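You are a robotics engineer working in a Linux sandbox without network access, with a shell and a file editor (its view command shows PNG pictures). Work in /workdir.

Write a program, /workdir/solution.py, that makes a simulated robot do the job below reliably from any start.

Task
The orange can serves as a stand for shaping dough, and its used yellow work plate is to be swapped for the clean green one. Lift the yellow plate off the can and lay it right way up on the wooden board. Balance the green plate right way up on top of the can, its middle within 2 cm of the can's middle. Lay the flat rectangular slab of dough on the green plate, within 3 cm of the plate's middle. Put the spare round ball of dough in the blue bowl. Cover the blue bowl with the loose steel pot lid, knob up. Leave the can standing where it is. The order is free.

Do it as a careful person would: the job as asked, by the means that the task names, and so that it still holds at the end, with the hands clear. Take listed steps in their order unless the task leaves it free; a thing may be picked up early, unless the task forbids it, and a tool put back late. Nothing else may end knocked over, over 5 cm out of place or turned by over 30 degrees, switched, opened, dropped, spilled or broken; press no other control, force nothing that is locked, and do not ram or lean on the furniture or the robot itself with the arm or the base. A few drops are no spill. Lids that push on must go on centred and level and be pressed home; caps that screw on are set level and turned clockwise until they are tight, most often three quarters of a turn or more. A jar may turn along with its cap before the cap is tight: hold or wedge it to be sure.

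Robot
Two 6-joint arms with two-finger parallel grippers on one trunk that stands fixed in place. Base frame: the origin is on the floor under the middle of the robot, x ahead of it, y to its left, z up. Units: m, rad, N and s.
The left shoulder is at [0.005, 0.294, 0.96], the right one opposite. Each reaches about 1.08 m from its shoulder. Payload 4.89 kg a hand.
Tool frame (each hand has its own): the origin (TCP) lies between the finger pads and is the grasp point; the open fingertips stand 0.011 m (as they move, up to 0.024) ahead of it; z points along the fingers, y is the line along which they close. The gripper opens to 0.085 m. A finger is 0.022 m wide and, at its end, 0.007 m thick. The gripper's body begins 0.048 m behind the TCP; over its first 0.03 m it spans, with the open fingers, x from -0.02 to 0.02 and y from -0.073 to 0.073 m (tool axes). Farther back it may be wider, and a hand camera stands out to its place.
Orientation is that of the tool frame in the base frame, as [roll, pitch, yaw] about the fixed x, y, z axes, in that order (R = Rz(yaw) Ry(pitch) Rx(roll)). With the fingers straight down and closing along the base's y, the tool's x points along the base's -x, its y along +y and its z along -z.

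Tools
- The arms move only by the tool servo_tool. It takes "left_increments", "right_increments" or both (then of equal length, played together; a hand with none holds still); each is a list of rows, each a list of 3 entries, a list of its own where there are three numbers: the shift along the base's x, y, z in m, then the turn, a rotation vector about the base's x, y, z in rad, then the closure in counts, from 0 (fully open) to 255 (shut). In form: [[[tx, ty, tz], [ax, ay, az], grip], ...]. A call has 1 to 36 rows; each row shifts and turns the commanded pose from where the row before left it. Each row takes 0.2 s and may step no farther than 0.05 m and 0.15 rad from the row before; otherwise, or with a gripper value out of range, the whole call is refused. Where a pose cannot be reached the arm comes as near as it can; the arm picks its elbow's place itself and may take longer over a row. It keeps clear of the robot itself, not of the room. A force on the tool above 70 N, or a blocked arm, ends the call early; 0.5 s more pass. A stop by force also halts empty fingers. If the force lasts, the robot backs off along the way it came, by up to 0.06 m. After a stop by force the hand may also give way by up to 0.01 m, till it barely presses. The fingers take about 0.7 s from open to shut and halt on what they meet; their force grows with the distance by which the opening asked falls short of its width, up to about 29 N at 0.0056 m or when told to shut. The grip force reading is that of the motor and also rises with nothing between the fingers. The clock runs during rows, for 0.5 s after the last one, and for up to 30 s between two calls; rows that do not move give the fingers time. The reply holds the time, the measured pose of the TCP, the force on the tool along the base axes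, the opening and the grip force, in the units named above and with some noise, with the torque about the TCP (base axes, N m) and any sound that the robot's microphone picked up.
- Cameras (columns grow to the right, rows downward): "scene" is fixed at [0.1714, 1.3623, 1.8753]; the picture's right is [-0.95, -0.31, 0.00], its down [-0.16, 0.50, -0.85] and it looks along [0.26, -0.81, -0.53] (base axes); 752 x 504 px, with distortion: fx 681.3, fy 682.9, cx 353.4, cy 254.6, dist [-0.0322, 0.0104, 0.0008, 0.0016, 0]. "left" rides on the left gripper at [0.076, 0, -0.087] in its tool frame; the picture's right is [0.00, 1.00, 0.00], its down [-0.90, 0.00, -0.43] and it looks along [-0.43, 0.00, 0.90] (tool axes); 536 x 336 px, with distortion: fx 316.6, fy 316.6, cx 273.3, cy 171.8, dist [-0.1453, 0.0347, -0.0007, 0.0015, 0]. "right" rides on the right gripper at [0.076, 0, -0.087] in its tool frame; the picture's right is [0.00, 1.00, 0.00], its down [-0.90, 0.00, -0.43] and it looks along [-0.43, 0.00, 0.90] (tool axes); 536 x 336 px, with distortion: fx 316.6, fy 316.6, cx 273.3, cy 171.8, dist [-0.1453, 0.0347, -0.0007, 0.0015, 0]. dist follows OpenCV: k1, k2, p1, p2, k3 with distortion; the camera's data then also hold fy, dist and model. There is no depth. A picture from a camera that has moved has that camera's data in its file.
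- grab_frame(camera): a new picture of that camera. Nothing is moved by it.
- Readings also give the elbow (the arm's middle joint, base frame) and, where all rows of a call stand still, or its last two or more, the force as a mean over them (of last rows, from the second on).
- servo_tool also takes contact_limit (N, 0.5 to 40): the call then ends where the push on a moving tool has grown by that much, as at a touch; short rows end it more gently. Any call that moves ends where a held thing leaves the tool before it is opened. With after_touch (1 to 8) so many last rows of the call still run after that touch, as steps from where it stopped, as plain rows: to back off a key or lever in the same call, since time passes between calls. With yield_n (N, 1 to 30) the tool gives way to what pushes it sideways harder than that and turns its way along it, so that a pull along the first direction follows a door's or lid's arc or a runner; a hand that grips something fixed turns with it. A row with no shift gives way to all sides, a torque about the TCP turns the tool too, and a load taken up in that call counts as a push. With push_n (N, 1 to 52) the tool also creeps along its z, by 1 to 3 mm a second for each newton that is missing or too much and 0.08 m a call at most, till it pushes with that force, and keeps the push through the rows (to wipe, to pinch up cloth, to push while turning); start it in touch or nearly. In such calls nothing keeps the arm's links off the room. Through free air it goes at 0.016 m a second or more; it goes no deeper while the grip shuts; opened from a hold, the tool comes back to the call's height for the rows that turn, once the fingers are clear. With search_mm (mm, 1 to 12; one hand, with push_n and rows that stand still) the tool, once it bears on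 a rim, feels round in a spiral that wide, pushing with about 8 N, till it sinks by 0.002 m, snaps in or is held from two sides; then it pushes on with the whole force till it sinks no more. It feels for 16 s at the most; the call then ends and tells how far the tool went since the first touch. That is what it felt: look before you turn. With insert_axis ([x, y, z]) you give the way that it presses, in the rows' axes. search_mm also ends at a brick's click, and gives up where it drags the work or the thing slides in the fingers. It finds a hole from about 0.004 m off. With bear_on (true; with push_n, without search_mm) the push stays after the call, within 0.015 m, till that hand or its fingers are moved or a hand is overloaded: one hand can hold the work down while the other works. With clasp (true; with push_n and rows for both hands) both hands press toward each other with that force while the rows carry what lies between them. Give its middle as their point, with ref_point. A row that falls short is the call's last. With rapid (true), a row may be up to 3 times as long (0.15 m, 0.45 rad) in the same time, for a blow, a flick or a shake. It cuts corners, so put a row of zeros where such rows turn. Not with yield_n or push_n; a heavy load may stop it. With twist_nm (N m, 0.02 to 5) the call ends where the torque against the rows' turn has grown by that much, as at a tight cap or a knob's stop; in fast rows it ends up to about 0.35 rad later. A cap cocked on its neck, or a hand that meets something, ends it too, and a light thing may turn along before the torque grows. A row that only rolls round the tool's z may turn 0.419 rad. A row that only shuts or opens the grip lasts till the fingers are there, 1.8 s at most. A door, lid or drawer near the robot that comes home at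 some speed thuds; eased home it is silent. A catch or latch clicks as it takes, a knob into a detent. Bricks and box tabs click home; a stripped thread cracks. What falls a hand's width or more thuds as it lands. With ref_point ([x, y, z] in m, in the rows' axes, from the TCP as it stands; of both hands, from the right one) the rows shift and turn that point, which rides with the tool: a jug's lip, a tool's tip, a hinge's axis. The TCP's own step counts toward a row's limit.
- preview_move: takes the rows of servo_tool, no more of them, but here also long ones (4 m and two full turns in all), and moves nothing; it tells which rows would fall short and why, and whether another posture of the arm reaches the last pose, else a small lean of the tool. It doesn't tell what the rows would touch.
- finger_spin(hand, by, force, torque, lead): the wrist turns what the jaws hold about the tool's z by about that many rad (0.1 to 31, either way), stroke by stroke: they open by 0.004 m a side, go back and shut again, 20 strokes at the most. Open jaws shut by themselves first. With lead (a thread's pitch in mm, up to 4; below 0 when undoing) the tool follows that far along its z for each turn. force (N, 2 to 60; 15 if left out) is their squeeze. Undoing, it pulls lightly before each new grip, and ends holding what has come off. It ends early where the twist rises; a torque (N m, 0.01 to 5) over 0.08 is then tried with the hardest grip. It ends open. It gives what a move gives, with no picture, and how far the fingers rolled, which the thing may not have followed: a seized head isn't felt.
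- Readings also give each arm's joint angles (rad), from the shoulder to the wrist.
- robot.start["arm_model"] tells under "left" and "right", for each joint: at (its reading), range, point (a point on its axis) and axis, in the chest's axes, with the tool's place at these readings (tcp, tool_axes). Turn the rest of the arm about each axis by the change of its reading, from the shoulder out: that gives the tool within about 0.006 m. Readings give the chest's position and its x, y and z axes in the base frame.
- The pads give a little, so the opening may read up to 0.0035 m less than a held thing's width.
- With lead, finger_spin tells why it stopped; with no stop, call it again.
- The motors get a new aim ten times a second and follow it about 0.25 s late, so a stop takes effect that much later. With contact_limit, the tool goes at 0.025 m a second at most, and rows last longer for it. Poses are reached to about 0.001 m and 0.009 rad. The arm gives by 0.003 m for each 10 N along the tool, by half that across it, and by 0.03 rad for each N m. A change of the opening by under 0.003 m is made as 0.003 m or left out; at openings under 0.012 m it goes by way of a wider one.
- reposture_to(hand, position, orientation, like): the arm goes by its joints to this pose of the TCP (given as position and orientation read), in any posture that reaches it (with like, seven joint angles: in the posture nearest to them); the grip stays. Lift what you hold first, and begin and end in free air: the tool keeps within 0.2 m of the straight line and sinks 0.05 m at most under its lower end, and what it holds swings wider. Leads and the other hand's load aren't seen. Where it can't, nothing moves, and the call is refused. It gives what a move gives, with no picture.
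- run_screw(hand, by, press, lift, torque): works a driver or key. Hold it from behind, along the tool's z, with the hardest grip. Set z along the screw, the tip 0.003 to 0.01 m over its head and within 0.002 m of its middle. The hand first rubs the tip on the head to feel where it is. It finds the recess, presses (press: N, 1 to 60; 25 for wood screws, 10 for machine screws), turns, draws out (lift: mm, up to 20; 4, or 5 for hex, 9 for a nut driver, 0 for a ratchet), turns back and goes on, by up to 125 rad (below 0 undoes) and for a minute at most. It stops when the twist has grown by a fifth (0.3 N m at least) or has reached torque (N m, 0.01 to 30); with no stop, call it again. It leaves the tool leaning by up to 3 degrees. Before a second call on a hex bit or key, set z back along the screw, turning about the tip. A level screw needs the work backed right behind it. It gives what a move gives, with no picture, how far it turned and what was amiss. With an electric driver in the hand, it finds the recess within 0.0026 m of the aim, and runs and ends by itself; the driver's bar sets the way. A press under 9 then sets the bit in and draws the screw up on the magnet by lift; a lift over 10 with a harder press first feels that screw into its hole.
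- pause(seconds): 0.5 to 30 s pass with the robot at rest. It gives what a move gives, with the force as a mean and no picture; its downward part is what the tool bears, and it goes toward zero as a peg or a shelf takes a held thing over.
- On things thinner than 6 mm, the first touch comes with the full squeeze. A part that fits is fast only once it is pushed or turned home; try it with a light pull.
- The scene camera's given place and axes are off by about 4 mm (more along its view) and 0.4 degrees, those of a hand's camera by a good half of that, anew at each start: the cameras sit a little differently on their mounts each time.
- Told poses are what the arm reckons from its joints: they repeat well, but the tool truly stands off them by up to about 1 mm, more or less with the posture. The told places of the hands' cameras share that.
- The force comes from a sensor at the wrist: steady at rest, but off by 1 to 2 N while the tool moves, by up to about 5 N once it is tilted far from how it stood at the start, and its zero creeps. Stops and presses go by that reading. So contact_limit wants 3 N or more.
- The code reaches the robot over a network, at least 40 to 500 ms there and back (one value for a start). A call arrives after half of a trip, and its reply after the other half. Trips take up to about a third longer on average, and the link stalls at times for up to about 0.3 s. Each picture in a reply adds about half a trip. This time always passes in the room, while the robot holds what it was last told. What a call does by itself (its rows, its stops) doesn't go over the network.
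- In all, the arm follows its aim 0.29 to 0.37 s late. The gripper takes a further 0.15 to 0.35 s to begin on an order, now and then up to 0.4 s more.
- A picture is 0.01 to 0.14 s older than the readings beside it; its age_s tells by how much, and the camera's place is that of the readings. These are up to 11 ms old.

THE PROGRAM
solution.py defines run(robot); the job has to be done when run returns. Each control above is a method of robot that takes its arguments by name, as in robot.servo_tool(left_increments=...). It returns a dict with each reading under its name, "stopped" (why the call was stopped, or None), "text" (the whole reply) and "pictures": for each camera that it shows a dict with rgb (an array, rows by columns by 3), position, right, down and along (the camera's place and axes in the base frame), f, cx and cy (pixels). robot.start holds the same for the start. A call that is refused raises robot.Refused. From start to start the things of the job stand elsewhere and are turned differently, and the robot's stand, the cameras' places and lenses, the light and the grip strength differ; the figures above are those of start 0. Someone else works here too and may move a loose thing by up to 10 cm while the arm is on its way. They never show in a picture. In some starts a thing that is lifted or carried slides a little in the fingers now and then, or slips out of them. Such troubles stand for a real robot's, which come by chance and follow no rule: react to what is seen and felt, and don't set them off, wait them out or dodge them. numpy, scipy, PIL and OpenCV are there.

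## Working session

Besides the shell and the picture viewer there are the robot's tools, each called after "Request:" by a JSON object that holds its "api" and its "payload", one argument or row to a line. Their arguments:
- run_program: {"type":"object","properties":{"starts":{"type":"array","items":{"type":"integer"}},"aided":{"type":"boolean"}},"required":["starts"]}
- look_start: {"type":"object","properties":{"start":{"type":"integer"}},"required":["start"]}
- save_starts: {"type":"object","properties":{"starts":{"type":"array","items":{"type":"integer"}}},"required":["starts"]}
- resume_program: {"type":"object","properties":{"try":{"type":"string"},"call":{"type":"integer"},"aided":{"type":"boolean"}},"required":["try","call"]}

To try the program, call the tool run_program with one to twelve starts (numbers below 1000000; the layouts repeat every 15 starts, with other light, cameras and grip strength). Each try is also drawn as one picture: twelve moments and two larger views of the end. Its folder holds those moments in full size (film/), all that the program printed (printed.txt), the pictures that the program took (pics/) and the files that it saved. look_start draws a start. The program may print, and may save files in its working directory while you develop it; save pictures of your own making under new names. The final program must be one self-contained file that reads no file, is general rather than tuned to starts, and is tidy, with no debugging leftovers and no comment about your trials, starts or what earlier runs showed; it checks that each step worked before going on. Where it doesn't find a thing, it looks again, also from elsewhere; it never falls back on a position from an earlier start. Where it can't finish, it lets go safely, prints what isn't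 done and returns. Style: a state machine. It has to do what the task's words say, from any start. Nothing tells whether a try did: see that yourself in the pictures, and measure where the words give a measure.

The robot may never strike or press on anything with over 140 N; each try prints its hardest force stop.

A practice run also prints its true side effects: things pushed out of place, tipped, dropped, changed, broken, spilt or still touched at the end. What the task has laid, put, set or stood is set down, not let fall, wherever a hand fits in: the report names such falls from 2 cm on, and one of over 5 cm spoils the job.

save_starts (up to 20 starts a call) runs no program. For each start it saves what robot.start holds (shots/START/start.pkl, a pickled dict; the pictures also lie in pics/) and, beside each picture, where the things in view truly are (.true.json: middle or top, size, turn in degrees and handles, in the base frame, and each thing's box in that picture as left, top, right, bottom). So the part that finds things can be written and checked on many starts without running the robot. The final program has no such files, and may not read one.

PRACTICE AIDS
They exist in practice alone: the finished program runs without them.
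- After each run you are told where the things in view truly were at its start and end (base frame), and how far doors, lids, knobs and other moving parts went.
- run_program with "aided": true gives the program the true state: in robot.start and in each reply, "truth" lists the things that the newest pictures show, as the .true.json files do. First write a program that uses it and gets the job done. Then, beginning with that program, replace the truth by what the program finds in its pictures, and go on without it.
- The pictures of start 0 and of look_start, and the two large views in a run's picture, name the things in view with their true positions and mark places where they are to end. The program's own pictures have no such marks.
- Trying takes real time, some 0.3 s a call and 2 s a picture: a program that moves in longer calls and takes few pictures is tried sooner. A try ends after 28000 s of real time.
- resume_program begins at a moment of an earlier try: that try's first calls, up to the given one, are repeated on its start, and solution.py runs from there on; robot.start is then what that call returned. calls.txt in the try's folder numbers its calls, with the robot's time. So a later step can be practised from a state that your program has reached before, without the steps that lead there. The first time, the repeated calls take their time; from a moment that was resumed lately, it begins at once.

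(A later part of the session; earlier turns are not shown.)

```bash
cd /workdir && cat build.sh && wc -l dev/*.py solution.py && cat dev/a_head.py dev/f_task.py
```

```text
#!/bin/sh
# ./build.sh: development build; ./build.sh final: without the DEV lines
cd /workdir
if [ "$1" = final ]; then cat dev/a_head.py dev/b_kin.py dev/c_plan.py dev/d_eyes.py dev/e_rig.py dev/f_task.py | grep -v '# DEV' > solution.py
else cat dev/a_head.py dev/b_kin.py dev/c_plan.py dev/d_eyes.py dev/e_rig.py dev/f_task.py dev/z_dev.py > solution.py; fi
python3 -m py_compile solution.py
   108 dev/a_head.py
   255 dev/b_kin.py
    45 dev/base.py
   332 dev/c_plan.py
   521 dev/d_eyes.py
    33 dev/d_truth.py
    80 dev/e_rig.py
    26 dev/ex1.py
    51 dev/ex2.py
    16 dev/ex3.py
    30 dev/ex4.py
   480 dev/f_task.py
   276 dev/old_eyes.py
    35 dev/z_dev.py
  1811 solution.py
  4099 total
"""Swap the plate on the can, lay the slab on it, put the ball in the bowl and cover it.

A state machine looks, picks the next unfinished step, plans it against a model of the
room, carries it out with guarded moves and checks the outcome in new pictures.
"""
from dataclasses import dataclass, replace
from functools import reduce
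from heapq import heappop, heappush
from itertools import product

import cv2
import numpy as np
from scipy.linalg import block_diag
from scipy.ndimage import map_coordinates, minimum_filter1d
from scipy.spatial.transform import Rotation, Slerp

UP = np.array([0.0, 0.0, 1.0])
HANDS = ("left", "right")

# Sizes of the counter and the things (m).
COUNTER_TOP, UPSTAND_H = 0.90, 0.05
PLATE_R, PLATE_H, PLATE_FOOT_R = 0.090, 0.023, 0.043
CAN_R, CAN_H = 0.045, 0.115
BOWL_R, BOWL_H, BOWL_FOOT_R = 0.069, 0.061, 0.035
LID_R, LID_H, KNOB_R, KNOB_H = 0.089, 0.045, 0.019, 0.011
BOARD = np.array([0.26, 0.18, 0.016])
SLAB = np.array([0.08, 0.05, 0.018])
BALL_R, BALL_H = 0.028, 0.035
PLATES = ("yellow", "green")
DOUGH = ("slab", "ball")

# The gripper and its camera, in the tool frame.
FULL_OPEN = 0.0853
CAMERA_AT = np.array([0.076, 0.0, -0.087])
CAMERA_AXES = np.array([[0.0, 1.0, 0.0], [-0.9035, 0.0, -0.4286], [-0.4286, 0.0, 0.9035]])


def unit(v):
    v = np.asarray(v, float)
    return v / np.maximum(np.linalg.norm(v, axis=-1, keepdims=True), 1e-12)


def dot(a, b):
    return np.einsum("...i,...i->...", a, b)


def turn(rotvec):
    return Rotation.from_rotvec(rotvec).as_matrix()


def heading(angle):
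    """Horizontal unit vector(s) at an angle from the base's x."""
    angle = np.asarray(angle, float)
    return np.stack([np.cos(angle), np.sin(angle), np.zeros_like(angle)], -1)


def tool_frame(closing, pointing):
    """Tool orientation(s) with the fingers along `pointing`, closing along `closing`."""
    z = unit(pointing)
    y = unit(closing - dot(closing, z)[..., None] * z)
    return np.stack([np.cross(y, z), y, z], -1)


def righting(axis):
    """The smallest rotation that brings an axis upright."""
    swing = np.cross(axis, UP)
    return turn(unit(swing) * np.arctan2(np.linalg.norm(swing), axis[2]))


def flat_distance(a, b):
    return float(np.hypot(a[0] - b[0], a[1] - b[1]))


@dataclass
class Thing:
    """A thing's pose: the middle of its underside and its own axes."""
    name: str
    p: np.ndarray
    R: np.ndarray

    def at(self, height):
        return self.p + height * self.R[:, 2]

    def plus(self, change):
        return Thing(self.name, self.p + change[:3], turn(change[3:]) @ self.R)

    def minus(self, other):
        """The shift and the turn that lead from another pose to this one."""
        return np.concatenate([self.p - other.p, Rotation.from_matrix(self.R @ other.R.T).as_rotvec()])

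    @property
    def tilt(self):
        return float(np.arccos(np.clip(self.R[2, 2], -1, 1)))

    @property
    def yaw(self):
        return float(np.arctan2(self.R[1, 0], self.R[0, 0]))


@dataclass
class Room:
    """The x of the counter's front edge and the y of the side wall."""
    front: float
    wall: float

    @property
    def corner(self):
        return np.array([self.front, self.wall, COUNTER_TOP])


# ---------------------------------------------------------------- the job

STEPS = {  # thing: (what it ends on, the step in words)
    "yellow": ("board", "lay the yellow plate on the board"),
    "green": ("can", "balance the green plate on the can"),
    "slab": ("green", "lay the slab of dough on the green plate"),
    "ball": ("bowl", "put the ball of dough in the bowl"),
    "lid": ("bowl", "cover the bowl with the lid"),
}
CENTRED = {"yellow": 0.1, "green": 0.014, "slab": 0.023, "ball": 0.045, "lid": 0.014}    # leave room for error
REST_CAMERA = {"left": np.array([0.27, 0.42, 1.30]), "right": np.array([0.24, -0.25, 1.30])}
HOVER = 0.025           # height at which a carried thing waits over its place
DOUGH_SQUEEZE = 0.89    # the share of its width to which dough is closed on: enough to lift it, too little to dent it
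MOST_TRIES, MOST_VIEWS, MOST_SETBACKS = 6, 8, 30


def other_hand(hand):
    return HANDS[hand == "left"]


def aimed(camera_at, target, spin=0.0):
    """Tool pose(s) whose camera has the target a little above the picture's middle."""
    line = unit(target - camera_at)
    right = unit(np.cross(UP, line))
    spin = np.asarray(spin, float)[..., None]
    right = np.cos(spin) * right + np.sin(spin) * np.cross(line, right)
    along = unit(line + 0.16 * np.cross(line, right))
    R = np.stack([right, np.cross(along, right), along], -1) @ CAMERA_AXES
    return camera_at - R @ CAMERA_AT, R


def spots_for(name, support):
    """Places (x, y, z, cost) for the middle of a thing's underside on its support."""
    middle = seat(support, name)
    if name == "yellow":
        return [(*(middle + k * support.R[:, 0]), 0.2 * abs(k)) for k in (0, -0.03, 0.03)]
    if name == "ball":
        shifts = [0 * UP] + [0.012 * heading(a) for a in (0.4, -0.6, -1.6)]
        return [(*(middle + above * UP + shift), 0.6 * above) for above in (0, 0.006) for shift in shifts]
    return [(*middle, 0.0)]


def is_near(a, b, shift, swing):
    return np.linalg.norm(a[0] - b[0]) < shift and Rotation.from_matrix(a[1] @ b[1].T).magnitude() < swing


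@dataclass
class Plan:
    name: str
    hand: str
    grasp: Poses
    score: float

    @property
    def waiting(self):
        return way_out(self.name, self.grasp.p, self.grasp.R), self.grasp.R


class Job:
    """The state machine. Each state is a method that returns the next state."""

    def __init__(self, robot):
        self.refused = robot.Refused
        self.rig = Rig(robot)
        self.eyes = Eyes(self.rig)
        self.things = self.eyes.things
        self.tries = dict.fromkeys(STEPS, 0)
        self.views = dict.fromkeys(SHAPES, 0)
        self.failed = {name: [] for name in STEPS}    # tool orientations with which a grasp did not hold
        self.setbacks = self.refusals = 0
        self.plan = self.missing = self.origin = self.place = None

    def run(self):
        state = self.begin
        while state:
            log('STATE', state.__name__, self.plan and (self.plan.name, self.plan.hand), self.rig.reading['time'])  # DEV
            try:
                state = state()
            except (Setback, self.refused) as setback:
                print(f"Setback in {state.__name__}: {setback}")
                log(f"SETBACK in {state.__name__}: {setback}")  # DEV
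                self.setbacks += 1
                state = self.recover if self.setbacks < MOST_SETBACKS + 5 else None
        for name, (_, words) in STEPS.items():
            if not self.is_done(name):
                print(f"Not done: {words}.")

    # ---- what is known

    @property
    def held(self):
        return next(iter(self.eyes.carried.values()), None)

    def rests_on(self, name, support, within):
        if not (self.eyes.knows(name) and self.eyes.knows(support)):
            return False
        offset = self.things[name].p - seat(self.things[support], name)
        return np.linalg.norm(offset[:2]) < within and abs(offset[2]) < (0.025 if name == "ball" else 0.008)

    def is_done(self, name):
        support = STEPS[name][0]
        if name in self.eyes.carried or not self.rests_on(name, support, CENTRED[name]):
            return False
        thing, support = self.things[name], self.things[support]
        if name == "yellow" and np.any(np.abs((thing.p - support.p) @ support.R)[:2] > BOARD[:2] / 2 - 0.06):
            return False
        return name == "ball" or thing.tilt < 0.15

    def is_ready(self, name):
        if not (self.eyes.knows(name) and self.eyes.knows(STEPS[name][0])):
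            return False
        if name == "green":
            return not self.rests_on("yellow", "can", 0.1)
        if name == "slab":
            return self.things["green"].tilt < 0.1
        if name == "ball":
            return not any(self.rests_on(cover, "bowl", 0.1) for cover in (*PLATES, "lid"))
        return name == "yellow" or self.is_done("ball")

    def under(self, thing):
        """The name of what a thing lies on."""
        supports = [other for other in self.eyes.others(thing.name) if self.eyes.bears(other, thing.name, thing.p)
                    and abs(seat(other, thing.name)[2] - thing.p[2]) < 0.012]
        return supports[0].name if supports else "counter"

    def has_hold(self):
        """Whether the newest picture or the fingers tell that the thing is still in the hand."""
        held, hand = self.held, self.eyes.carrier
        if held.name in self.eyes.seen:
            between_pads = lattice(np.array([-0.01, 0, 0.01])[:, None], 0, fingertip(held_width(held)) - np.array([0.002, 0.012]))
            if thing_distance(held, between_pads).min() < 0.004:
                return True
        if held.name in DOUGH:
            return self.rig.squeeze(hand) > 1.2
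        return self.rig.width(hand) > 0.5 * held_width(held)

    def rest_pose(self, hand):
        return aimed(REST_CAMERA[hand], self.eyes.room.corner + [0.2, 0.36, 0.02])

    def space(self, hand, things=None, other_at_rest=False):
        other = other_hand(hand)
        hull = self.rig.arms[other].hull(*self.rest_pose(other), FULL_OPEN) if other_at_rest else self.rig.hull(other)
        return Space(self.rig.arms[hand], self.eyes.room, (things or self.things).values(), hull)

    # ---- planning

    def rated_placements(self, space, held, things):
        support = things[STEPS[held.name][0]]
        options = placements(held, spots_for(held.name, support))
        return options, rate_placements(space.without(*self.riders(held.name)), held, options, support.name)

    def riders(self, name):
        return [rider for rider in DOUGH if name in PLATES and (rider in self.eyes.carried or self.rests_on(rider, name, 0.08))]

    def plans(self, name, hands, things):
        """Ways to take a thing from which it can also be set down, the best first."""
        found = []
        for hand in hands:
            space = self.space(hand, things, other_at_rest=True)
            options = grasps(things[name])
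            scores = rate_grasps(space, things[name], options, self.under(things[name]))
            for R in self.failed[name]:
                scores -= 0.004 * (np.abs(options.R[..., 1] @ R[:, 1]) > 0.9) * (options.R[..., 2] @ R[:, 2] > 0.85)
            placed, best = {}, -np.inf
            for i in np.argsort(-scores)[:150]:
                if scores[i] == -np.inf or scores[i] < best - 0.004:
                    break
                style = 0 if name == "ball" else options.style[i]
                if style not in placed and len(placed) < 12:
                    held = expected_hold(things[name], options.p[i], options.R[i])
                    placed[style] = self.rated_placements(space, held, things)[1].max()
                score = min(scores[i], placed.get(style, -np.inf)) + 0.2 * scores[i]
                if score > -np.inf:
                    found.append(Plan(name, hand, options[i], score))
                    best = max(best, min(score, scores[i]))
        return sorted(found, key=lambda plan: -plan.score)

    def slab_comes_first(self):
        """Whether the green plate, once on the can, would be in the way of taking the slab."""
        later = dict(self.things, green=Thing("green", seat(self.things["can"], "green"), np.eye(3)))
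        afterwards = max((plan.score for plan in self.plans("slab", HANDS, later)), default=-np.inf)
        if afterwards > 0.005:
            return False
        return any(plan.score > afterwards + 0.003 for plan in self.plans("slab", HANDS, self.things))

    def shortlist(self, hand, options, scores, count=6):
        """Indices of a few good poses that differ in the arm's posture, the best and nearest first."""
        arm = self.rig.arms[hand]
        q = arm.joints(options.p, options.R)[0]
        scores = scores - 0.0015 * np.abs(q - arm.joints(*self.rig.pose(hand))[0]) @ JOINT_EFFORT
        chosen = []
        while len(chosen) < count and scores.max() > -np.inf:
            chosen.append(int(np.argmax(scores)))
            scores = np.where(np.abs(q - q[chosen[-1]]) @ JOINT_EFFORT < 0.4, -np.inf, scores)
        return chosen

    # ---- moving

    def router(self, hand, width=None):
        space = self.space(hand)
        if self.held and hand == self.eyes.carrier:
            return Router(space.without(*self.eyes.carried), self.rig.width(hand), load_spheres(self.held))
        return Router(space, max(self.rig.asked[hand], width or 0))

    def travel(self, hand, pose, width=None):
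        """Goes to a pose by a clear way. Returns False, without moving, where there is none."""
        router = self.router(hand, width)
        legs = router.find(self.rig.pose(hand), pose)
        if legs is None:
            log('  no route', hand, np.round(pose[0], 3), router.narrows[:2, 3].round(4))  # DEV
            return False
        if width is not None:
            self.rig.asked[hand] = width
        fastest = 0.034 if router.load is None else 0.024
        paces = [np.clip(0.9 * minimum_filter1d(router.gaps(*leg), 9), 0.008, fastest) for leg in legs]
        stopped = self.rig.follow(hand, legs, paces)
        log('  travel', hand, np.round(pose[0], 3), 'err', np.round(self.rig.pose(hand)[0] - pose[0], 4), 'legs', [(len(l[0]), round(float(router.gaps(*l).min()), 4)) for l in legs], stopped)  # DEV
        if stopped or np.linalg.norm(self.rig.pose(hand)[0] - pose[0]) > 0.008:
            raise Setback(stopped or f"the {hand} hand fell short of its goal")
        return True

    def rest(self, hand):
        pose = self.rest_pose(hand)
        return is_near(self.rig.pose(hand), pose, 0.01, 0.1) or self.travel(hand, pose, FULL_OPEN if self.rig.pose(hand)[0][2] > COUNTER_TOP + 0.25 else None)

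    def view(self, hand, target):
        """Brings a hand's camera to where it has a free view of a point."""
        around, rise, spin, far, _ = grid(np.radians(np.arange(0, 360, 20)), np.radians([25, 40, 55, 70, 85]),
                                          np.radians(np.arange(0, 360, 45)), [0.26, 0.34])
        offset = far[:, None] * (np.cos(rise)[:, None] * heading(around) + np.sin(rise)[:, None] * UP)
        p, R = aimed(target + offset, target, spin)
        space = self.space(hand)
        gap = space.clearance(p, R, FULL_OPEN)
        line = target + 0.02 * UP + np.linspace(0.15, 0.8, 14)[:, None, None] * offset
        free = np.minimum(space.distance(line, len(offset), ("counter",)).min(0), 0.04)
        effort = np.abs(space.arm.joints(p, R)[0] - space.arm.joints(*self.rig.pose(hand))[0]) @ JOINT_EFFORT
        score = np.where((gap > 0.02) & (effort > 0.3), 25 * free + 0.6 * rise - 0.2 * effort - 2 * far, -np.inf)
        return any(self.travel(hand, (p[i], R[i])) for i in np.argsort(-score)[:4] if score[i] > -np.inf)

    def back_out(self, hand, name):
        p, R = self.rig.pose(hand)
        return self.rig.straight(hand, way_out(name, p, R), R, 0.008)

    def hover_over(self, options, scores):
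        """Carries the held thing over the best of the placements that it can get to. Returns its index."""
        hand = self.eyes.carrier
        return next((i for i in self.shortlist(hand, options, scores)
                     if self.travel(hand, (options.p[i] + HOVER * UP, options.R[i]))), None)

    def check_hold(self, *cameras):
        self.eyes.look(*cameras)
        log('  hold', self.held.name, self.held.p.round(4), 'tilt %.1f' % np.degrees(self.things[self.held.name].tilt), 'seen', self.held.name in self.eyes.seen, 'w', self.rig.width(self.eyes.carrier), 'ff', self.rig.squeeze(self.eyes.carrier))  # DEV
        if not self.has_hold():
            raise Setback(f"the {self.held.name} has slipped out")

    def close_on_dough(self, hand, held):
        """Closes in one go, since closing in steps tears it, and tries tighter if that did not grip."""
        for tighter in (0, 0.002, 0.004):
            if tighter:
                self.rig.open_to(hand, float(self.plan.grasp.width))
            self.rig.open_to(hand, DOUGH_SQUEEZE * held_width(held) - tighter)
            self.rig.pause()
            log('    squeeze', round(self.rig.asked[hand], 4), self.rig.width(hand), self.rig.squeeze(hand))  # DEV
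            if self.rig.squeeze(hand) > 1.3:
                return True
        return False

    def close_on_solid(self, hand, held):
        self.rig.open_to(hand, 0.0)
        for _ in range(2):
            log('    closed', self.rig.width(hand), self.rig.squeeze(hand))  # DEV
            if abs(self.rig.width(hand) - held_width(held)) < (0.003 if held.name in PLATES else 0.006):
                return True
            self.rig.pause()
        return False

    # ---- states

    def begin(self):
        self.eyes.update()
        for hand in HANDS:
            self.rest(hand)
        self.eyes.look(*MOUNTS)
        self.eyes.room = measure_room(self.eyes.pictures)
        log('  room', self.eyes.room)  # DEV
        return self.choose

    def survey(self):
        for hand in HANDS:
            self.rest(hand)
        self.eyes.look(*MOUNTS)
        return self.choose

    def choose(self):
        """Looks for what is missing, goes on with what is held, or picks the next step that can be done."""
        giving_up = self.setbacks >= MOST_SETBACKS
        waiting = [name for name in STEPS if not self.is_done(name) and self.tries[name] < MOST_TRIES]
        if self.held:
            needed = [STEPS[self.held.name][0]]
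        else:
            needed = ["yellow", "board", "can"] if "yellow" in waiting else SHAPES
        self.views.update({name: 0 for name in SHAPES if self.eyes.knows(name)})
        self.missing = next((name for name in needed if not self.eyes.knows(name) and self.views[name] < MOST_VIEWS), None)
        if self.missing and not giving_up:
            return self.seek
        if self.held:
            return self.put_aside if giving_up or self.refusals > 3 or not self.eyes.knows(needed[0]) else self.carry
        ready = [name for name in waiting if self.is_ready(name) and not giving_up]
        if ready[:2] == ["green", "slab"] and self.slab_comes_first():
            ready = ready[1::-1] + ready[2:]
        for name in ready:
            plans = self.plans(name, HANDS, self.things)
            if plans:
                self.plan = plans[0]
                self.tries[name] += 1
                return self.reach
        return self.finish

    def seek(self):
        """Looks for a thing where it was last and then, view by view, where it could be hidden."""
        name = self.missing
        self.views[name] += 1
        target = self.things[name].p if name in self.things and self.views[name] == 1 else self.eyes.hiding_place(name)
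        free = [hand for hand in HANDS if not (self.held and hand == self.eyes.carrier)]
        log('  seek', name, target.round(3))  # DEV
        for hand in sorted(free, key=lambda hand: np.linalg.norm(self.rig.pose(hand)[0] - target)):
            if other_hand(hand) in free:
                self.rest(other_hand(hand))
            if self.view(hand, target + 0.01 * UP):
                break
        self.eyes.look(*MOUNTS)
        return self.choose

    def reach(self):
        """Takes a close look, and brings the open fingers before the thing."""
        name, hand = self.plan.name, self.plan.hand
        self.rest(other_hand(hand))
        self.view(hand, self.things[name].at(0.02))
        self.eyes.look(*HANDS)
        for _ in range(4):
            before = self.things.get(name)
            plans = self.plans(name, [hand], self.things) if self.is_ready(name) and not self.is_done(name) else []
            plan = next((plan for plan in plans[:6] if self.travel(hand, plan.waiting, float(plan.grasp.width))), None)
            if plan is None:
                break
            g = plan.grasp; log('  plan', name, hand, 'score %.4f w %.3f' % (plan.score, g.width), 'p', g.p.round(4), 'z', g.R[:, 2].round(2), 'y', g.R[:, 1].round(2))  # DEV
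            self.eyes.look(*HANDS)
            if not self.eyes.knows(name):
                break
            thing = self.things[name]
            self.plan = replace(plan, grasp=plan.grasp.following(before, thing))
            rating = rate_grasps(self.space(hand), thing, self.plan.grasp[None], self.under(thing))[0]
            if is_near(self.plan.waiting, plan.waiting, 0.005, 0.1) and rating > -np.inf:
                return self.grasp
        return self.choose

    def grasp(self):
        name, hand, grasp = self.plan.name, self.plan.hand, self.plan.grasp
        self.rig.straight(hand, *self.plan.waiting, 0.005)
        stopped = self.rig.straight(hand, grasp.p, grasp.R, 0.005, contact_limit=5)
        log('  at grasp err', np.round(self.rig.pose(hand)[0] - grasp.p, 4), stopped)  # DEV
        before = self.things[name]
        self.eyes.look(*HANDS)
        if not self.eyes.knows(name) or not is_near((before.p, before.R), (self.things[name].p, self.things[name].R), 0.006, 0.15):
            raise Setback(f"the {name} has moved")
        held = expected_hold(self.things[name], *self.rig.pose(hand))
        arrived = np.linalg.norm(self.rig.pose(hand)[0] - grasp.p) < 0.004
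        if not (arrived and (self.close_on_dough if name in DOUGH else self.close_on_solid)(hand, held)):
            self.failed[name].append(grasp.R)
            raise Setback(f"the fingers did not get a grip on the {name}")
        self.origin, self.refusals = self.things[name], 0
        self.eyes.take_up(hand, held, self.riders(name))
        return self.lift

    def lift(self):
        hand = self.eyes.carrier
        p, R = self.rig.pose(hand)
        aside = np.vstack([0 * UP, 0.01 * heading(np.arange(12) * np.pi / 6)])
        gaps = self.router(hand).gaps(p + 0.018 * UP + aside, np.tile(R, (len(aside), 1, 1)))
        best = np.argmax(np.minimum(gaps, 0.012) - 0.2 * np.linalg.norm(aside, axis=1))
        stopped = self.rig.straight(hand, p + 0.018 * UP + aside[best], R, 0.006)
        if stopped:
            raise Setback(stopped)
        self.check_hold(*HANDS)
        return self.choose

    def carry(self):
        """Brings the thing over its place, and corrects for how it hangs and for where the place now is."""
        hand, support = self.eyes.carrier, STEPS[self.held.name][0]
        chosen = None
        for _ in range(5):
            options, scores = self.rated_placements(self.router(hand).space, self.held, self.things)
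            if chosen is not None and scores[chosen] > -np.inf:
                self.place = options[chosen]
                log('  place score %.4f' % scores[chosen], 'p', self.place.p.round(4), 'z', self.place.R[:, 2].round(2))  # DEV
                if is_near(self.rig.pose(hand), (self.place.p + HOVER * UP, self.place.R), 0.006, 0.05):
                    return self.set_down
                scores[chosen] += 0.003
            chosen = self.hover_over(options, scores)
            if chosen is None:
                return self.put_aside
            self.check_hold(*HANDS)
            if not self.eyes.knows(support):
                return self.choose
        raise Setback(f"the {self.held.name} does not stay over its place")

    def set_down(self):
        name, hand, place = self.held.name, self.eyes.carrier, self.place
        support = STEPS[name][0]
        self.rig.straight(hand, place.p + HOVER * UP, place.R, 0.005)
        before = self.things[support]
        stopped = self.rig.straight(hand, place.p - 0.008 * UP, place.R, 0.004, contact_limit=5 if name == "lid" else 3)
        log('  down err', np.round(self.rig.pose(hand)[0] - place.p, 4), 'F', self.rig.reading[hand + '_wrist_force'], 'w', self.rig.width(hand), stopped)  # DEV
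        self.check_hold(*HANDS)
        if not self.eyes.knows(support) or flat_distance(before.p, self.things[support].p) > 0.008:
            raise Setback(f"the {support} has moved")
        if self.rig.pose(hand)[0][2] - place.p[2] > 0.009 + 0.002 * self.refusals:
            self.refusals += 1
            raise Setback(f"the {name} met something above its place")
        return self.release

    def put_aside(self):
        """Sets the thing down where it came from or on a free part of the counter, or else right below."""
        hand, held = self.eyes.carrier, self.held
        free = (self.eyes.room.corner + lattice(np.arange(0.1, 0.4, 0.07)[:, None], np.arange(0.12, 0.75, 0.07), 0)).reshape(-1, 3)
        options = placements(held, [(*self.origin.p, 0.0)] + [(*spot, 0.005) for spot in free])
        chosen = None
        if self.setbacks < MOST_SETBACKS + 2:
            chosen = self.hover_over(options, rate_placements(self.router(hand).space, held, options, self.under(self.origin)))
        self.failed[held.name].append(self.plan.grasp.R)
        p, R = self.rig.pose(hand)
        drop = HOVER if chosen is not None else absolute(held, p, R).p[2] - COUNTER_TOP
        self.rig.straight(hand, p - (drop + 0.008) * UP, R, 0.004, contact_limit=3)
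        return self.release

    def release(self):
        name, hand, width = self.held.name, self.eyes.carrier, release_width(self.held)
        self.eyes.let_go()
        self.rig.open_to(hand, width, 0.003 * UP if name in PLATES else 0 * UP)
        stopped = self.back_out(hand, name)
        if stopped:
            raise Setback(stopped)
        self.eyes.look(*HANDS)
        return self.choose

    def recover(self):
        """Goes on with a thing that is still held; else draws the empty hand back and looks afresh."""
        self.rig.pause()
        if self.held:
            hand = self.eyes.carrier
            self.eyes.look(*MOUNTS)
            log('  hold', self.held.name, self.held.p.round(4), 'seen', self.held.name in self.eyes.seen, 'w', self.rig.width(hand), 'ff', self.rig.squeeze(hand))  # DEV
            if self.has_hold():
                return self.lift if self.router(hand).gaps(*(part[None] for part in self.rig.pose(hand)))[0] < 0.003 else self.choose
            self.failed[self.held.name].append(self.plan.grasp.R)
            self.eyes.let_go()
        if self.plan and self.rig.pose(self.plan.hand)[0][2] < COUNTER_TOP + 0.2:
            hand, name = self.plan.hand, self.plan.name
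            self.rig.open_to(hand, max(self.rig.asked[hand], float(self.plan.grasp.width)))
            p, R = self.rig.pose(hand)
            gaps = self.router(hand).gaps(np.array([p, way_out(name, p, R)]), np.array([R, R]))
            if gaps[1] > min(gaps[0], 0.003):
                self.back_out(hand, name)
        return self.survey

    def finish(self):
        """Draws both hands back, and takes up again whatever a last look shows to be undone."""
        done = [name for name in STEPS if self.is_done(name)]
        for hand in HANDS:
            self.rest(hand)
        self.eyes.look(*MOUNTS)
        if all(map(self.is_done, done)):
            return None
        raise Setback("a finished step has come undone")


def run(robot):
    Job(robot).run()
```

```bash
cd /workdir && cat dev/e_rig.py dev/z_dev.py dev/c_plan.py
```

```text
# ---------------------------------------------------------------- the robot

class Setback(Exception):
    """A step did not go as planned."""


def paced(leg, pace):
    """One pose a row along a leg, easing in and out. `pace` is one value or one for each pose."""
    p, R = leg
    spin = Rotation.from_matrix(R[1:] @ R[:-1].transpose(0, 2, 1)).magnitude()
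    length = np.maximum(np.linalg.norm(np.diff(p, axis=0), axis=1), 0.3 * spin) + 1e-9
    gone = np.cumsum(length)
    pace = np.minimum(np.broadcast_to(pace, len(p))[1:], 0.008 + 0.5 * np.minimum(gone - length, gone[-1] - gone))
    clock = np.concatenate([[0], np.cumsum(length / pace)])
    ticks = np.linspace(0, clock[-1], int(np.ceil(clock[-1])) + 1)[1:]
    points = np.column_stack([np.interp(ticks, clock, p[:, k]) for k in range(3)])
    return points, Slerp(clock, Rotation.from_matrix(R))(ticks).as_matrix()


class Rig:
    """The robot's controls in terms of poses, with its latest readings."""

    def __init__(self, robot):
        self.robot = robot
        self.reading = dict(robot.start)
        chest = np.array(self.reading["chest position"])
        self.arms = {hand: Arm(hand, self.reading["arm_model"][hand], chest) for hand in HANDS}
        self.asked = {hand: self.width(hand) for hand in HANDS}

    def pose(self, hand):
        return (np.array(self.reading[f"{hand}_position"]),
                Rotation.from_euler("xyz", self.reading[f"{hand}_orientation"]).as_matrix())

    def width(self, hand):
        return self.reading[f"{hand}_grip_width"]

    def squeeze(self, hand):
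        return self.reading[f"{hand}_finger_force"]

    def hull(self, hand, fingers=False):
        return self.arms[hand].hull(*self.pose(hand), self.width(hand), fingers)

    def picture(self, camera):
        return dev_shot(self, camera)  # DEV
        return self.robot.grab_frame(camera=camera)["pictures"][camera]

    def pause(self):
        self.reading.update(self.robot.pause(seconds=0.6))

    def play(self, hand, points, frames, **guards):
        """Moves through poses, one row each. Returns why it stopped early, or None."""
        closure = int(np.clip(round(255 * (1 - self.asked[hand] / FULL_OPEN)), 0, 255))
        p, R = self.pose(hand)
        shifts = np.diff(np.vstack([p, points]), axis=0)
        frames = np.concatenate([R[None], frames])
        turns = Rotation.from_matrix(frames[1:] @ frames[:-1].transpose(0, 2, 1)).as_rotvec()
        rows = [[shift.tolist(), spin.tolist(), closure] for shift, spin in zip(shifts, turns)]
        for first in range(0, len(rows), 36):
            reply = self.robot.servo_tool(**{f"{hand}_increments": rows[first:first + 36]}, **guards)
            self.reading.update(reply)
            if reply["stopped"]:
                return reply["stopped"]
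        return None

    def follow(self, hand, legs, paces, **guards):
        """Follows legs of dense poses, each at its pace in metres a row."""
        points, frames = zip(*map(paced, legs, paces))
        return self.play(hand, np.concatenate(points), np.concatenate(frames), **guards)

    def straight(self, hand, p, R, pace, **guards):
        return self.follow(hand, [glide(self.pose(hand), (p, R))], [pace], **guards)

    def open_to(self, hand, width, shift=0 * UP):
        """Sets the opening, shifting the tool meanwhile, and waits for the fingers."""
        self.asked[hand] = width
        p, R = self.pose(hand)
        rows = 4 if shift.any() else 1
        return self.play(hand, np.tile(p + shift, (rows, 1)), np.tile(R, (rows, 1, 1)))



import pickle, time
LOG = open('log.txt', 'w')
def log(*a): print(*a, file=LOG, flush=True)
NAMES={'fruit plate':'yellow','bread plate':'green','peach can':'can','soup bowl':'bowl','pot lid':'lid','wooden board':'board','dough slab':'slab','dough ball':'ball'}
HEIGHT={'yellow':PLATE_H,'green':PLATE_H,'can':CAN_H,'bowl':BOWL_H,'lid':LID_H,'board':BOARD[2],'slab':SLAB[2],'ball':BALL_H}
DEV=dict(n=0,raw={},job=None,first=1)
def dev_save(rig,cam,pic,truth):
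    DEV['n']+=1
    for t in truth or ():
        if t['name'] in NAMES: DEV['raw'][NAMES[t['name']]]=dict(t,at=DEV['n'])
    pic=dict(pic); pic['rgb']=cv2.imencode('.png',np.ascontiguousarray(pic['rgb']))[1]
    e=DEV['job']
    state=e and dict(things={n:(t.p,t.R) for n,t in e.things.items()},doubted=set(e.doubted),carried={n:(t.p,t.R) for n,t in e.carried.items()},carrier=e.carrier,mounts={k:v.copy() for k,v in e.mounts.items()},cov=e.covariance.astype('f8'),room=(e.room.front,e.room.wall))
    pickle.dump(dict(cam=cam,pic=pic,truth=dict(DEV['raw']),reading={k:v for k,v in rig.reading.items() if k not in('pictures','truth','text','arm_model')},state=state),open('shot_%03d.pkl'%DEV['n'],'wb'))
def dev_shot(rig,cam):
    r=rig.robot.grab_frame(camera=cam); dev_save(rig,cam,r['pictures'][cam],r.get('truth')); return r['pictures'][cam]
_update=Eyes.update
def dev_update(self):
    if DEV['job'] is None:
        DEV['job']=self
        for cam,pic in self.rig.reading['pictures'].items(): dev_save(self.rig,cam,pic,self.rig.reading.get('truth'))
    t0=time.process_time(); _update(self); o='  look %d %s %.1fs'%(DEV['n'],''.join(p.camera[0] for p in self.pictures),time.process_time()-t0)
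    for n in SHAPES:
        t=DEV['raw'].get(n); fresh=t and t['at']>=DEV['first']
        if n not in self.things: o+=' %s:--'%n[:3]; continue
        e=t and fresh and '%.0f'%(1e3*np.linalg.norm(self.things[n].at(HEIGHT[n]/2)-t['centre']))
        o+=' %s:%s%s%s'%(n[:3],e or '','?' if n in self.doubted else '+' if n in self.seen else '.','h(%s)'%(t and t['tilt']) if n in self.carried else '')
    log(o); DEV['first']=DEV['n']+1
Eyes.update=dev_update
_run=run
def run(robot):
    _run(robot)
    for n,t in DEV['job'].things.items(): log('END',n,t.at(HEIGHT[n]/2).round(4),'yaw %.0f tilt %.0f'%(np.degrees(t.yaw),np.degrees(t.tilt)))

# ---------------------------------------------------------------- grasps, placements, routes

RIM_SLOPE = np.radians(22.5)    # the tool's pitch at which a pinched plate hangs level
RIM_MID = PLATE_H - 0.0012      # height of the middle of the rim's edge
STANDOFF = 0.05                 # length of the guarded approach
GOOD_GAP = 0.012                # more clearance than this earns nothing
LEAST_GAP = 0.0015


@dataclass
class Poses:
    """A batch of candidate tool poses with their cost (in metres of clearance)."""
    p: np.ndarray
    R: np.ndarray
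    cost: np.ndarray
    style: np.ndarray   # candidates of one style hold the thing in the same way
    width: np.ndarray   # opening with which the fingers come or go

    def __getitem__(self, index):
        return Poses(*(field[index] for field in (self.p, self.R, self.cost, self.style, self.width)))

    def following(self, before, after):
        """The same poses relative to a thing that has moved."""
        swing = after.R @ before.R.T
        return replace(self, p=after.p + (self.p - before.p) @ swing.T, R=swing @ self.R)


def grid(*axes):
    """All combinations of the axes, and an index that ignores the first of them."""
    mesh = [m.ravel() for m in np.meshgrid(*axes, indexing="ij")]
    return *mesh, np.arange(len(mesh[0])) % (len(mesh[0]) // len(axes[0]))


def rim_grasps(plate):
    """Pinches of a plate's rim, along its slope or, near the counter, more steeply."""
    around, steeper, flip, depth, style = grid(np.radians(np.arange(0, 360, 5)), np.radians([0, 5, 10, 15]),
                                               [1, -1], [0.024, 0.021, 0.018])
    inward, normal = heading(around) @ plate.R.T, plate.R[:, 2]
    pitch = (RIM_SLOPE + steeper)[:, None]
    pointing = np.cos(pitch) * inward - np.sin(pitch) * normal
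    above = np.sin(pitch) * inward + np.cos(pitch) * normal
    width = np.where(steeper > 0.1, 0.018, 0.026)
    p = (plate.at(RIM_MID) - PLATE_R * inward + (depth - fingertip(0.005))[:, None] * pointing
         + np.where(steeper > 0.1, 0.0045, 0.0005)[:, None] * above)
    cost = 0.04 * steeper + 1.0 * (0.024 - depth)
    return Poses(p, tool_frame(flip[:, None] * above, pointing), cost, style, width)


def leaning_frames(normal, closing, lean, roll):
    """Tool frames that point down the normal, leant about the closing line and rolled along it."""
    lean, roll = lean[:, None], roll[:, None]
    pointing = -np.cos(lean) * normal + np.sin(lean) * np.cross(closing, normal)
    return tool_frame(closing, np.cos(roll) * pointing + np.sin(roll) * closing)


LEANS = np.radians(np.arange(-60, 61, 7.5))


def slab_grasps(slab):
    """Pinches across the slab's width or, where there is no room for that, its length."""
    half_turn, lengthwise, lean, roll, shift, spare, style = grid(
        [0, np.pi], [0, 1], LEANS, np.radians([-8, -4, 0, 4, 8]), [-1, -0.5, 0, 0.5, 1], [0.011, 0.02])
    closing = heading(half_turn + np.pi / 2 * (1 - lengthwise)) @ slab.R.T
    normal = slab.R[:, 2]
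    R = leaning_frames(normal, closing, lean, roll)
    size = np.where(lengthwise, SLAB[0], SLAB[1])
    width = np.minimum(size + spare, FULL_OPEN)
    shift = shift * np.where(lengthwise, 0.006, 0.011)
    height = 0.003 + 0.011 * np.abs(np.sin(lean)) + (size / 2 + 0.008) * np.abs(np.sin(roll))
    contact = slab.p + shift[:, None] * np.cross(closing, normal) + (height + 0.005 * np.cos(lean))[:, None] * normal
    p = contact - (fingertip(size) - 0.005)[:, None] * R[..., 2]
    cost = (0.012 * lengthwise + 0.004 * lean ** 2 + 0.04 * np.abs(roll) + 0.4 * np.abs(shift)
            + 0.15 * (0.02 - spare))
    return Poses(p, R, cost, style, width)[(lengthwise == 0) | ((roll == 0) & (spare > 0.015))]


def ball_grasps(ball):
    around, lean, roll, style = grid(np.radians(np.arange(0, 360, 10)), LEANS, np.radians([-8, 0, 8]))
    R = leaning_frames(UP, heading(around), lean, roll)
    height = 0.0015 + 0.011 * np.abs(np.sin(lean)) + 0.04 * np.abs(np.sin(roll))
    depth = np.minimum((0.013 - height) / -R[:, 2, 2], 0.013)
    p = ball.p + 0.013 * UP - (fingertip(2 * BALL_R) - depth)[:, None] * R[..., 2]
    return Poses(p, R, 0.01 * lean ** 2 + 0.04 * np.abs(roll), style, np.full(len(p), 0.072))


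def knob_grasps(lid):
    around, lean, style = grid(np.radians(np.arange(0, 360, 10)), LEANS[2:-2])
    R = leaning_frames(lid.R[:, 2], heading(around) @ lid.R.T, lean, 0 * lean)
    p = lid.at(LID_H - KNOB_H / 2) - (fingertip(2 * KNOB_R) - 0.009) * R[..., 2]
    return Poses(p, R, 0.006 * lean ** 2, style, np.full(len(p), 0.055))


def grasps(thing):
    makers = {"slab": slab_grasps, "ball": ball_grasps, "lid": knob_grasps}
    return makers.get(thing.name, rim_grasps)(thing)


def relative(thing, p, R):
    """A thing's pose in the frame of a tool at (p, R)."""
    return Thing(thing.name, (thing.p - p) @ R, R.T @ thing.R)


def absolute(held, p, R):
    return Thing(held.name, p + R @ held.p, R @ held.R)


def expected_hold(thing, p, R):
    """The pose that a thing takes in the tool once the pads have squared it up."""
    held = relative(thing, p, R)
    normal = held.R[:, 2]
    if thing.name in PLATES:
        flip = np.sign(normal[1])
        square = np.array([0, flip * np.cos(RIM_SLOPE), -np.sin(RIM_SLOPE)])
        pivot = held.at(RIM_MID) + PLATE_R * unit(normal[2] * normal - UP)
    else:
        square = unit(normal * [1, 0, 1])
        pivot = held.at(SLAB[2] / 2)
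    swing = turn(np.cross(normal, square))
    return Thing(thing.name, pivot * [1, 0, 1] + swing @ (held.p - pivot), swing @ held.R)


def load_spheres(held):
    spheres = thing_spheres(held.name)
    spheres[:, :3] = held.p + spheres[:, :3] @ held.R.T
    return spheres


def held_width(held):
    if held.name == "slab":
        return float(SLAB[np.argmax(np.abs(held.R[1]))])
    return {"ball": 2 * BALL_R - 0.004, "lid": 2 * KNOB_R}.get(held.name, 0.005)


def release_width(held):
    return min(held_width(held) + {"slab": 0.014, "lid": 0.014, "ball": 0.011}.get(held.name, 0.008), FULL_OPEN)


def placements(held, spots):
    """Tool poses that set the held thing on one of the spots, given as rows (x, y, z, cost)."""
    spots = np.asarray(spots, float)
    around = np.radians(np.arange(0, 360, 7.5))
    if held.name == "ball":
        around, spot, lean, roll, _ = grid(around[::2], range(len(spots)), LEANS[2:-2], np.radians([-24, -12, 0, 12, 24]))
        R = leaning_frames(UP, heading(around), lean, roll)
        p = spots[spot, :3] + (BALL_H / 2 + 0.01 * np.abs(np.sin(roll)))[:, None] * UP - R @ held.at(BALL_H / 2)
        cost = 0.002 * lean ** 2 + 0.01 * np.abs(roll)
    else:
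        dips = np.radians([0, 3, 6, 10]) if held.name in PLATES else [0.0]
        around, spot, dip, _ = grid(around, range(len(spots)), dips)
        level = righting(held.R[:, 2])
        hinge = unit(np.cross(UP, level[:, 2]))
        R = turn(around[:, None] * UP) @ turn(dip[:, None] * hinge) @ level
        p = spots[spot, :3] + (PLATE_FOOT_R * np.sin(dip))[:, None] * UP - R @ held.p
        cost = 0.06 * dip
    return Poses(p, R, cost + spots[spot, 3], spot, np.full(len(p), release_width(held)))


def merit(gap, cost):
    return np.where(gap > LEAST_GAP, np.minimum(gap, GOOD_GAP) + 0.02 * np.minimum(gap, 0.05) - cost, -np.inf)


def way_out(name, p, R):
    """Where the tool waits before it takes a thing, and where it goes after letting go."""
    back = -R[..., 2]
    return p + STANDOFF * (unit(back - 0.05 * UP) if name in PLATES else back)


def rate_grasps(space, thing, options, support):
    score = np.full(len(options.p), -np.inf)
    for width in np.unique(options.width):
        index = np.flatnonzero(options.width == width)
        p, R = options.p[index], options.R[index]
        gap = space.clearance(p, R, width, touch=(thing.name,) if thing.name in PLATES else (thing.name, support))
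        for part in (0.5, 1.0):
            live = gap > LEAST_GAP
            waiting = p + part * (way_out(thing.name, p, R) - p)
            gap[live] = np.minimum(gap[live], space.clearance(waiting[live], R[live], width, touch=(thing.name,)))
        if thing.name in PLATES:
            live = gap > LEAST_GAP
            shut = space.clearance(p[live], R[live], 0.005, touch=(thing.name,))
            gap[live] = np.minimum(gap[live], shut + 0.003)
        score[index] = merit(gap, options.cost[index])
    return score


def rate_placements(space, held, options, support):
    p, R, width = options.p, options.R, float(options.width[0])
    space, load = space.without(held.name), load_spheres(held)
    gap = space.clearance(p, R, width, load, touch=(support, "counter"))
    for at, carried in ((way_out(held.name, p, R), None), (p + 0.03 * UP, load)):
        live = gap > LEAST_GAP
        gap[live] = np.minimum(gap[live], space.clearance(at[live], R[live], width, carried, touch=(support,)))
    return merit(gap, options.cost)


def glide(a, b):
    """Poses on the straight line from a to b, yawing apart from tipping so that a load stays level."""
    swing = b[1] @ a[1].T
    yaw = np.arctan2(swing[1, 0] - swing[0, 1], swing[0, 0] + swing[1, 1])
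    rest = Rotation.from_matrix(turn(-yaw * UP) @ swing).as_rotvec()
    steps = max(np.linalg.norm(b[0] - a[0]) / 0.006, (abs(yaw) + np.linalg.norm(rest)) / 0.03)
    t = np.linspace(0, 1, int(steps) + 2)[:, None]
    return a[0] + t * (b[0] - a[0]), turn(t * yaw * UP) @ turn(t * rest) @ a[1]


def sweep(arm, a, b):
    """Poses from a to b with every joint turning evenly."""
    qa, qb = arm.joints(*a)[0], arm.joints(*b)[0]
    steps = np.max(np.abs(qb - qa) / [0.008, 0.008, 0.012, 0.02, 0.02, 0.03])
    return arm.pose(np.linspace(qa, qb, int(steps) + 2))


JOINT_EFFORT = np.array([1, 1, 1, 0.6, 0.6, 0.3])
MARGIN = 0.018                      # clearance kept on the way wherever there is room for it
CELL, CELL_YAW = 0.01, 0.13         # lattice on which ways out of tight places are sought
MOVES = [(*step, 0) for step in product((-1, 0, 1), repeat=3) if 0 < np.abs(step).sum() < 3] + [(0, 0, 0, 1), (0, 0, 0, -1)]


class Router:
    """Finds a clear way for one arm between two tool poses."""

    def __init__(self, space, width, load=None):
        self.space, self.width, self.load = space, width, load
        self.narrows = np.zeros((0, 4))    # places (x, y, z, gap) at which less than the margin will do
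        self.random = np.random.default_rng(0)

    def gaps(self, p, R):
        return self.space.clearance(p, R, self.width, self.load)

    def allow(self, poses):
        p, R = map(np.array, zip(*poses))
        self.narrows = np.vstack([self.narrows, np.column_stack([p, self.gaps(p, R)])])

    def leg(self, a, b):
        if self.load is None and np.trace(a[1].T @ b[1]) < 2.9:
            return sweep(self.space.arm, a, b)
        return glide(a, b)

    def clear_count(self, p, R):
        """How many leading poses are smooth in the joints and keep their distance."""
        jumps = np.abs(np.diff(self.space.arm.joints(p, R)[0], axis=0)).max(-1) > 0.2
        count = int(np.argmax(jumps)) + 1 if jumps.any() else len(p)
        for first in range(0, count, 20):
            part = np.arange(first, min(first + 20, count))
            away = np.linalg.norm(p[part, None] - self.narrows[:, :3], axis=-1)
            need = np.min(self.narrows[:, 3] - 0.001 + 0.25 * np.maximum(away - 0.02, 0), axis=1)
            tight = self.gaps(p[part], R[part]) < np.minimum(need, MARGIN)
            if tight.any():
                return int(part[np.argmax(tight)])
        return count

    def is_clear(self, a, b):
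        p, R = self.leg(a, b)
        return self.clear_count(p, R) == len(p)

    def escape(self, pose):
        """The roomiest way from a pose up into open air, by a best-first search over shifts and yaws."""
        def poses(cells):
            cells = np.array(cells)
            return pose[0] + CELL * cells[:, :3], turn(CELL_YAW * cells[:, 3:] * UP) @ pose[1]

        start = (0, 0, 0, 0)
        own_gap = self.gaps(*poses([start]))[0]
        open_air = (COUNTER_TOP + 0.2 - pose[0][2]) / CELL
        came_from, queue = {start: None}, [(0.0, 0.0, own_gap, start)]
        while queue and len(came_from) < 25000:
            batch = [heappop(queue) for _ in range(min(1 + len(came_from) // 100, 20, len(queue)))]
            fresh = {}
            for _, cost, gap, cell in batch:
                if cell[2] >= open_air and gap > MARGIN:
                    trail = [cell]
                    while came_from[trail[-1]]:
                        trail.append(came_from[trail[-1]])
                    return list(zip(*poses(trail[::-1])))
                for move in MOVES:
                    new = tuple(map(sum, zip(cell, move)))
                    if new not in came_from:
                        came_from[new] = cell
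                        fresh[new] = cost, np.linalg.norm(move), gap
            for (cell, (cost, length, before)), gap in zip(fresh.items(), self.gaps(*poses([*fresh, start]))):
                if gap > min(0.003, before):
                    cost += length * (1 + (0.016 / max(gap, 0.003)) ** 3)
                    heappush(queue, (cost + 3 * max(open_air - cell[2], 0), cost, gap, cell))
        return None

    def grow(self, tree, goal):
        """Adds to a tree of routes the clear part of a leg toward a pose. Returns whether it got there."""
        joints = self.space.arm.joints
        q = joints(*map(np.array, zip(*(route[-1] for route in tree))))[0]
        route = tree[int(np.argmin(np.abs(q - joints(*goal)[0]) @ JOINT_EFFORT))]
        p, R = self.leg(route[-1], goal)
        count = self.clear_count(p, R)
        last = count - 1 if count == len(p) else count - 4
        if last > 0:
            tree.append(route + [(p[last], R[last])])
        return count == len(p)

    def cross(self, a, b):
        """Corner poses of a way through open air, found by two random trees that grow till they meet."""
        trees, ends = ([[a]], [[b]]), (a, b)
        if self.grow(trees[0], b):
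            return [a, b]
        for n in range(300):
            own, other, near, far = trees[n % 2], trees[1 - n % 2], ends[n % 2], ends[1 - n % 2]
            t, size = self.random.random(), len(own)
            p = near[0] + t * (far[0] - near[0]) + self.random.normal([-0.04, 0, 0.03], [0.06, 0.06, 0.04])
            yaw = self.random.normal(0, 1.5 * n / 100)
            self.grow(own, (p, turn(yaw * UP) @ (near if t < 0.5 else far)[1]))
            if len(own) > size and self.grow(other, own[-1][-1]):
                log('    rrt', n)  # DEV
                return trees[0][-1] + trees[1][-1][-2::-1]
        return None

    def find(self, a, b):
        """The legs of a way from a to b, each as dense poses, or None."""
        self.allow([a, b])
        route = [a, b]
        if not self.is_clear(a, b):
            out = self.escape(a)
            back = out and self.escape(b)
            middle = back and self.cross(out[-1], back[-1])
            if not middle:
                return None
            self.allow(out + back)
            route = out[:-1] + middle + back[-2::-1]
        legs = []
        while len(route) > 1:
            skip = next((k for k in range(len(route) - 1, 1, -1) if self.is_clear(route[0], route[k])), 1)
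            legs.append(self.leg(route[0], route[skip]))
            route = route[skip:]
        return legs
```

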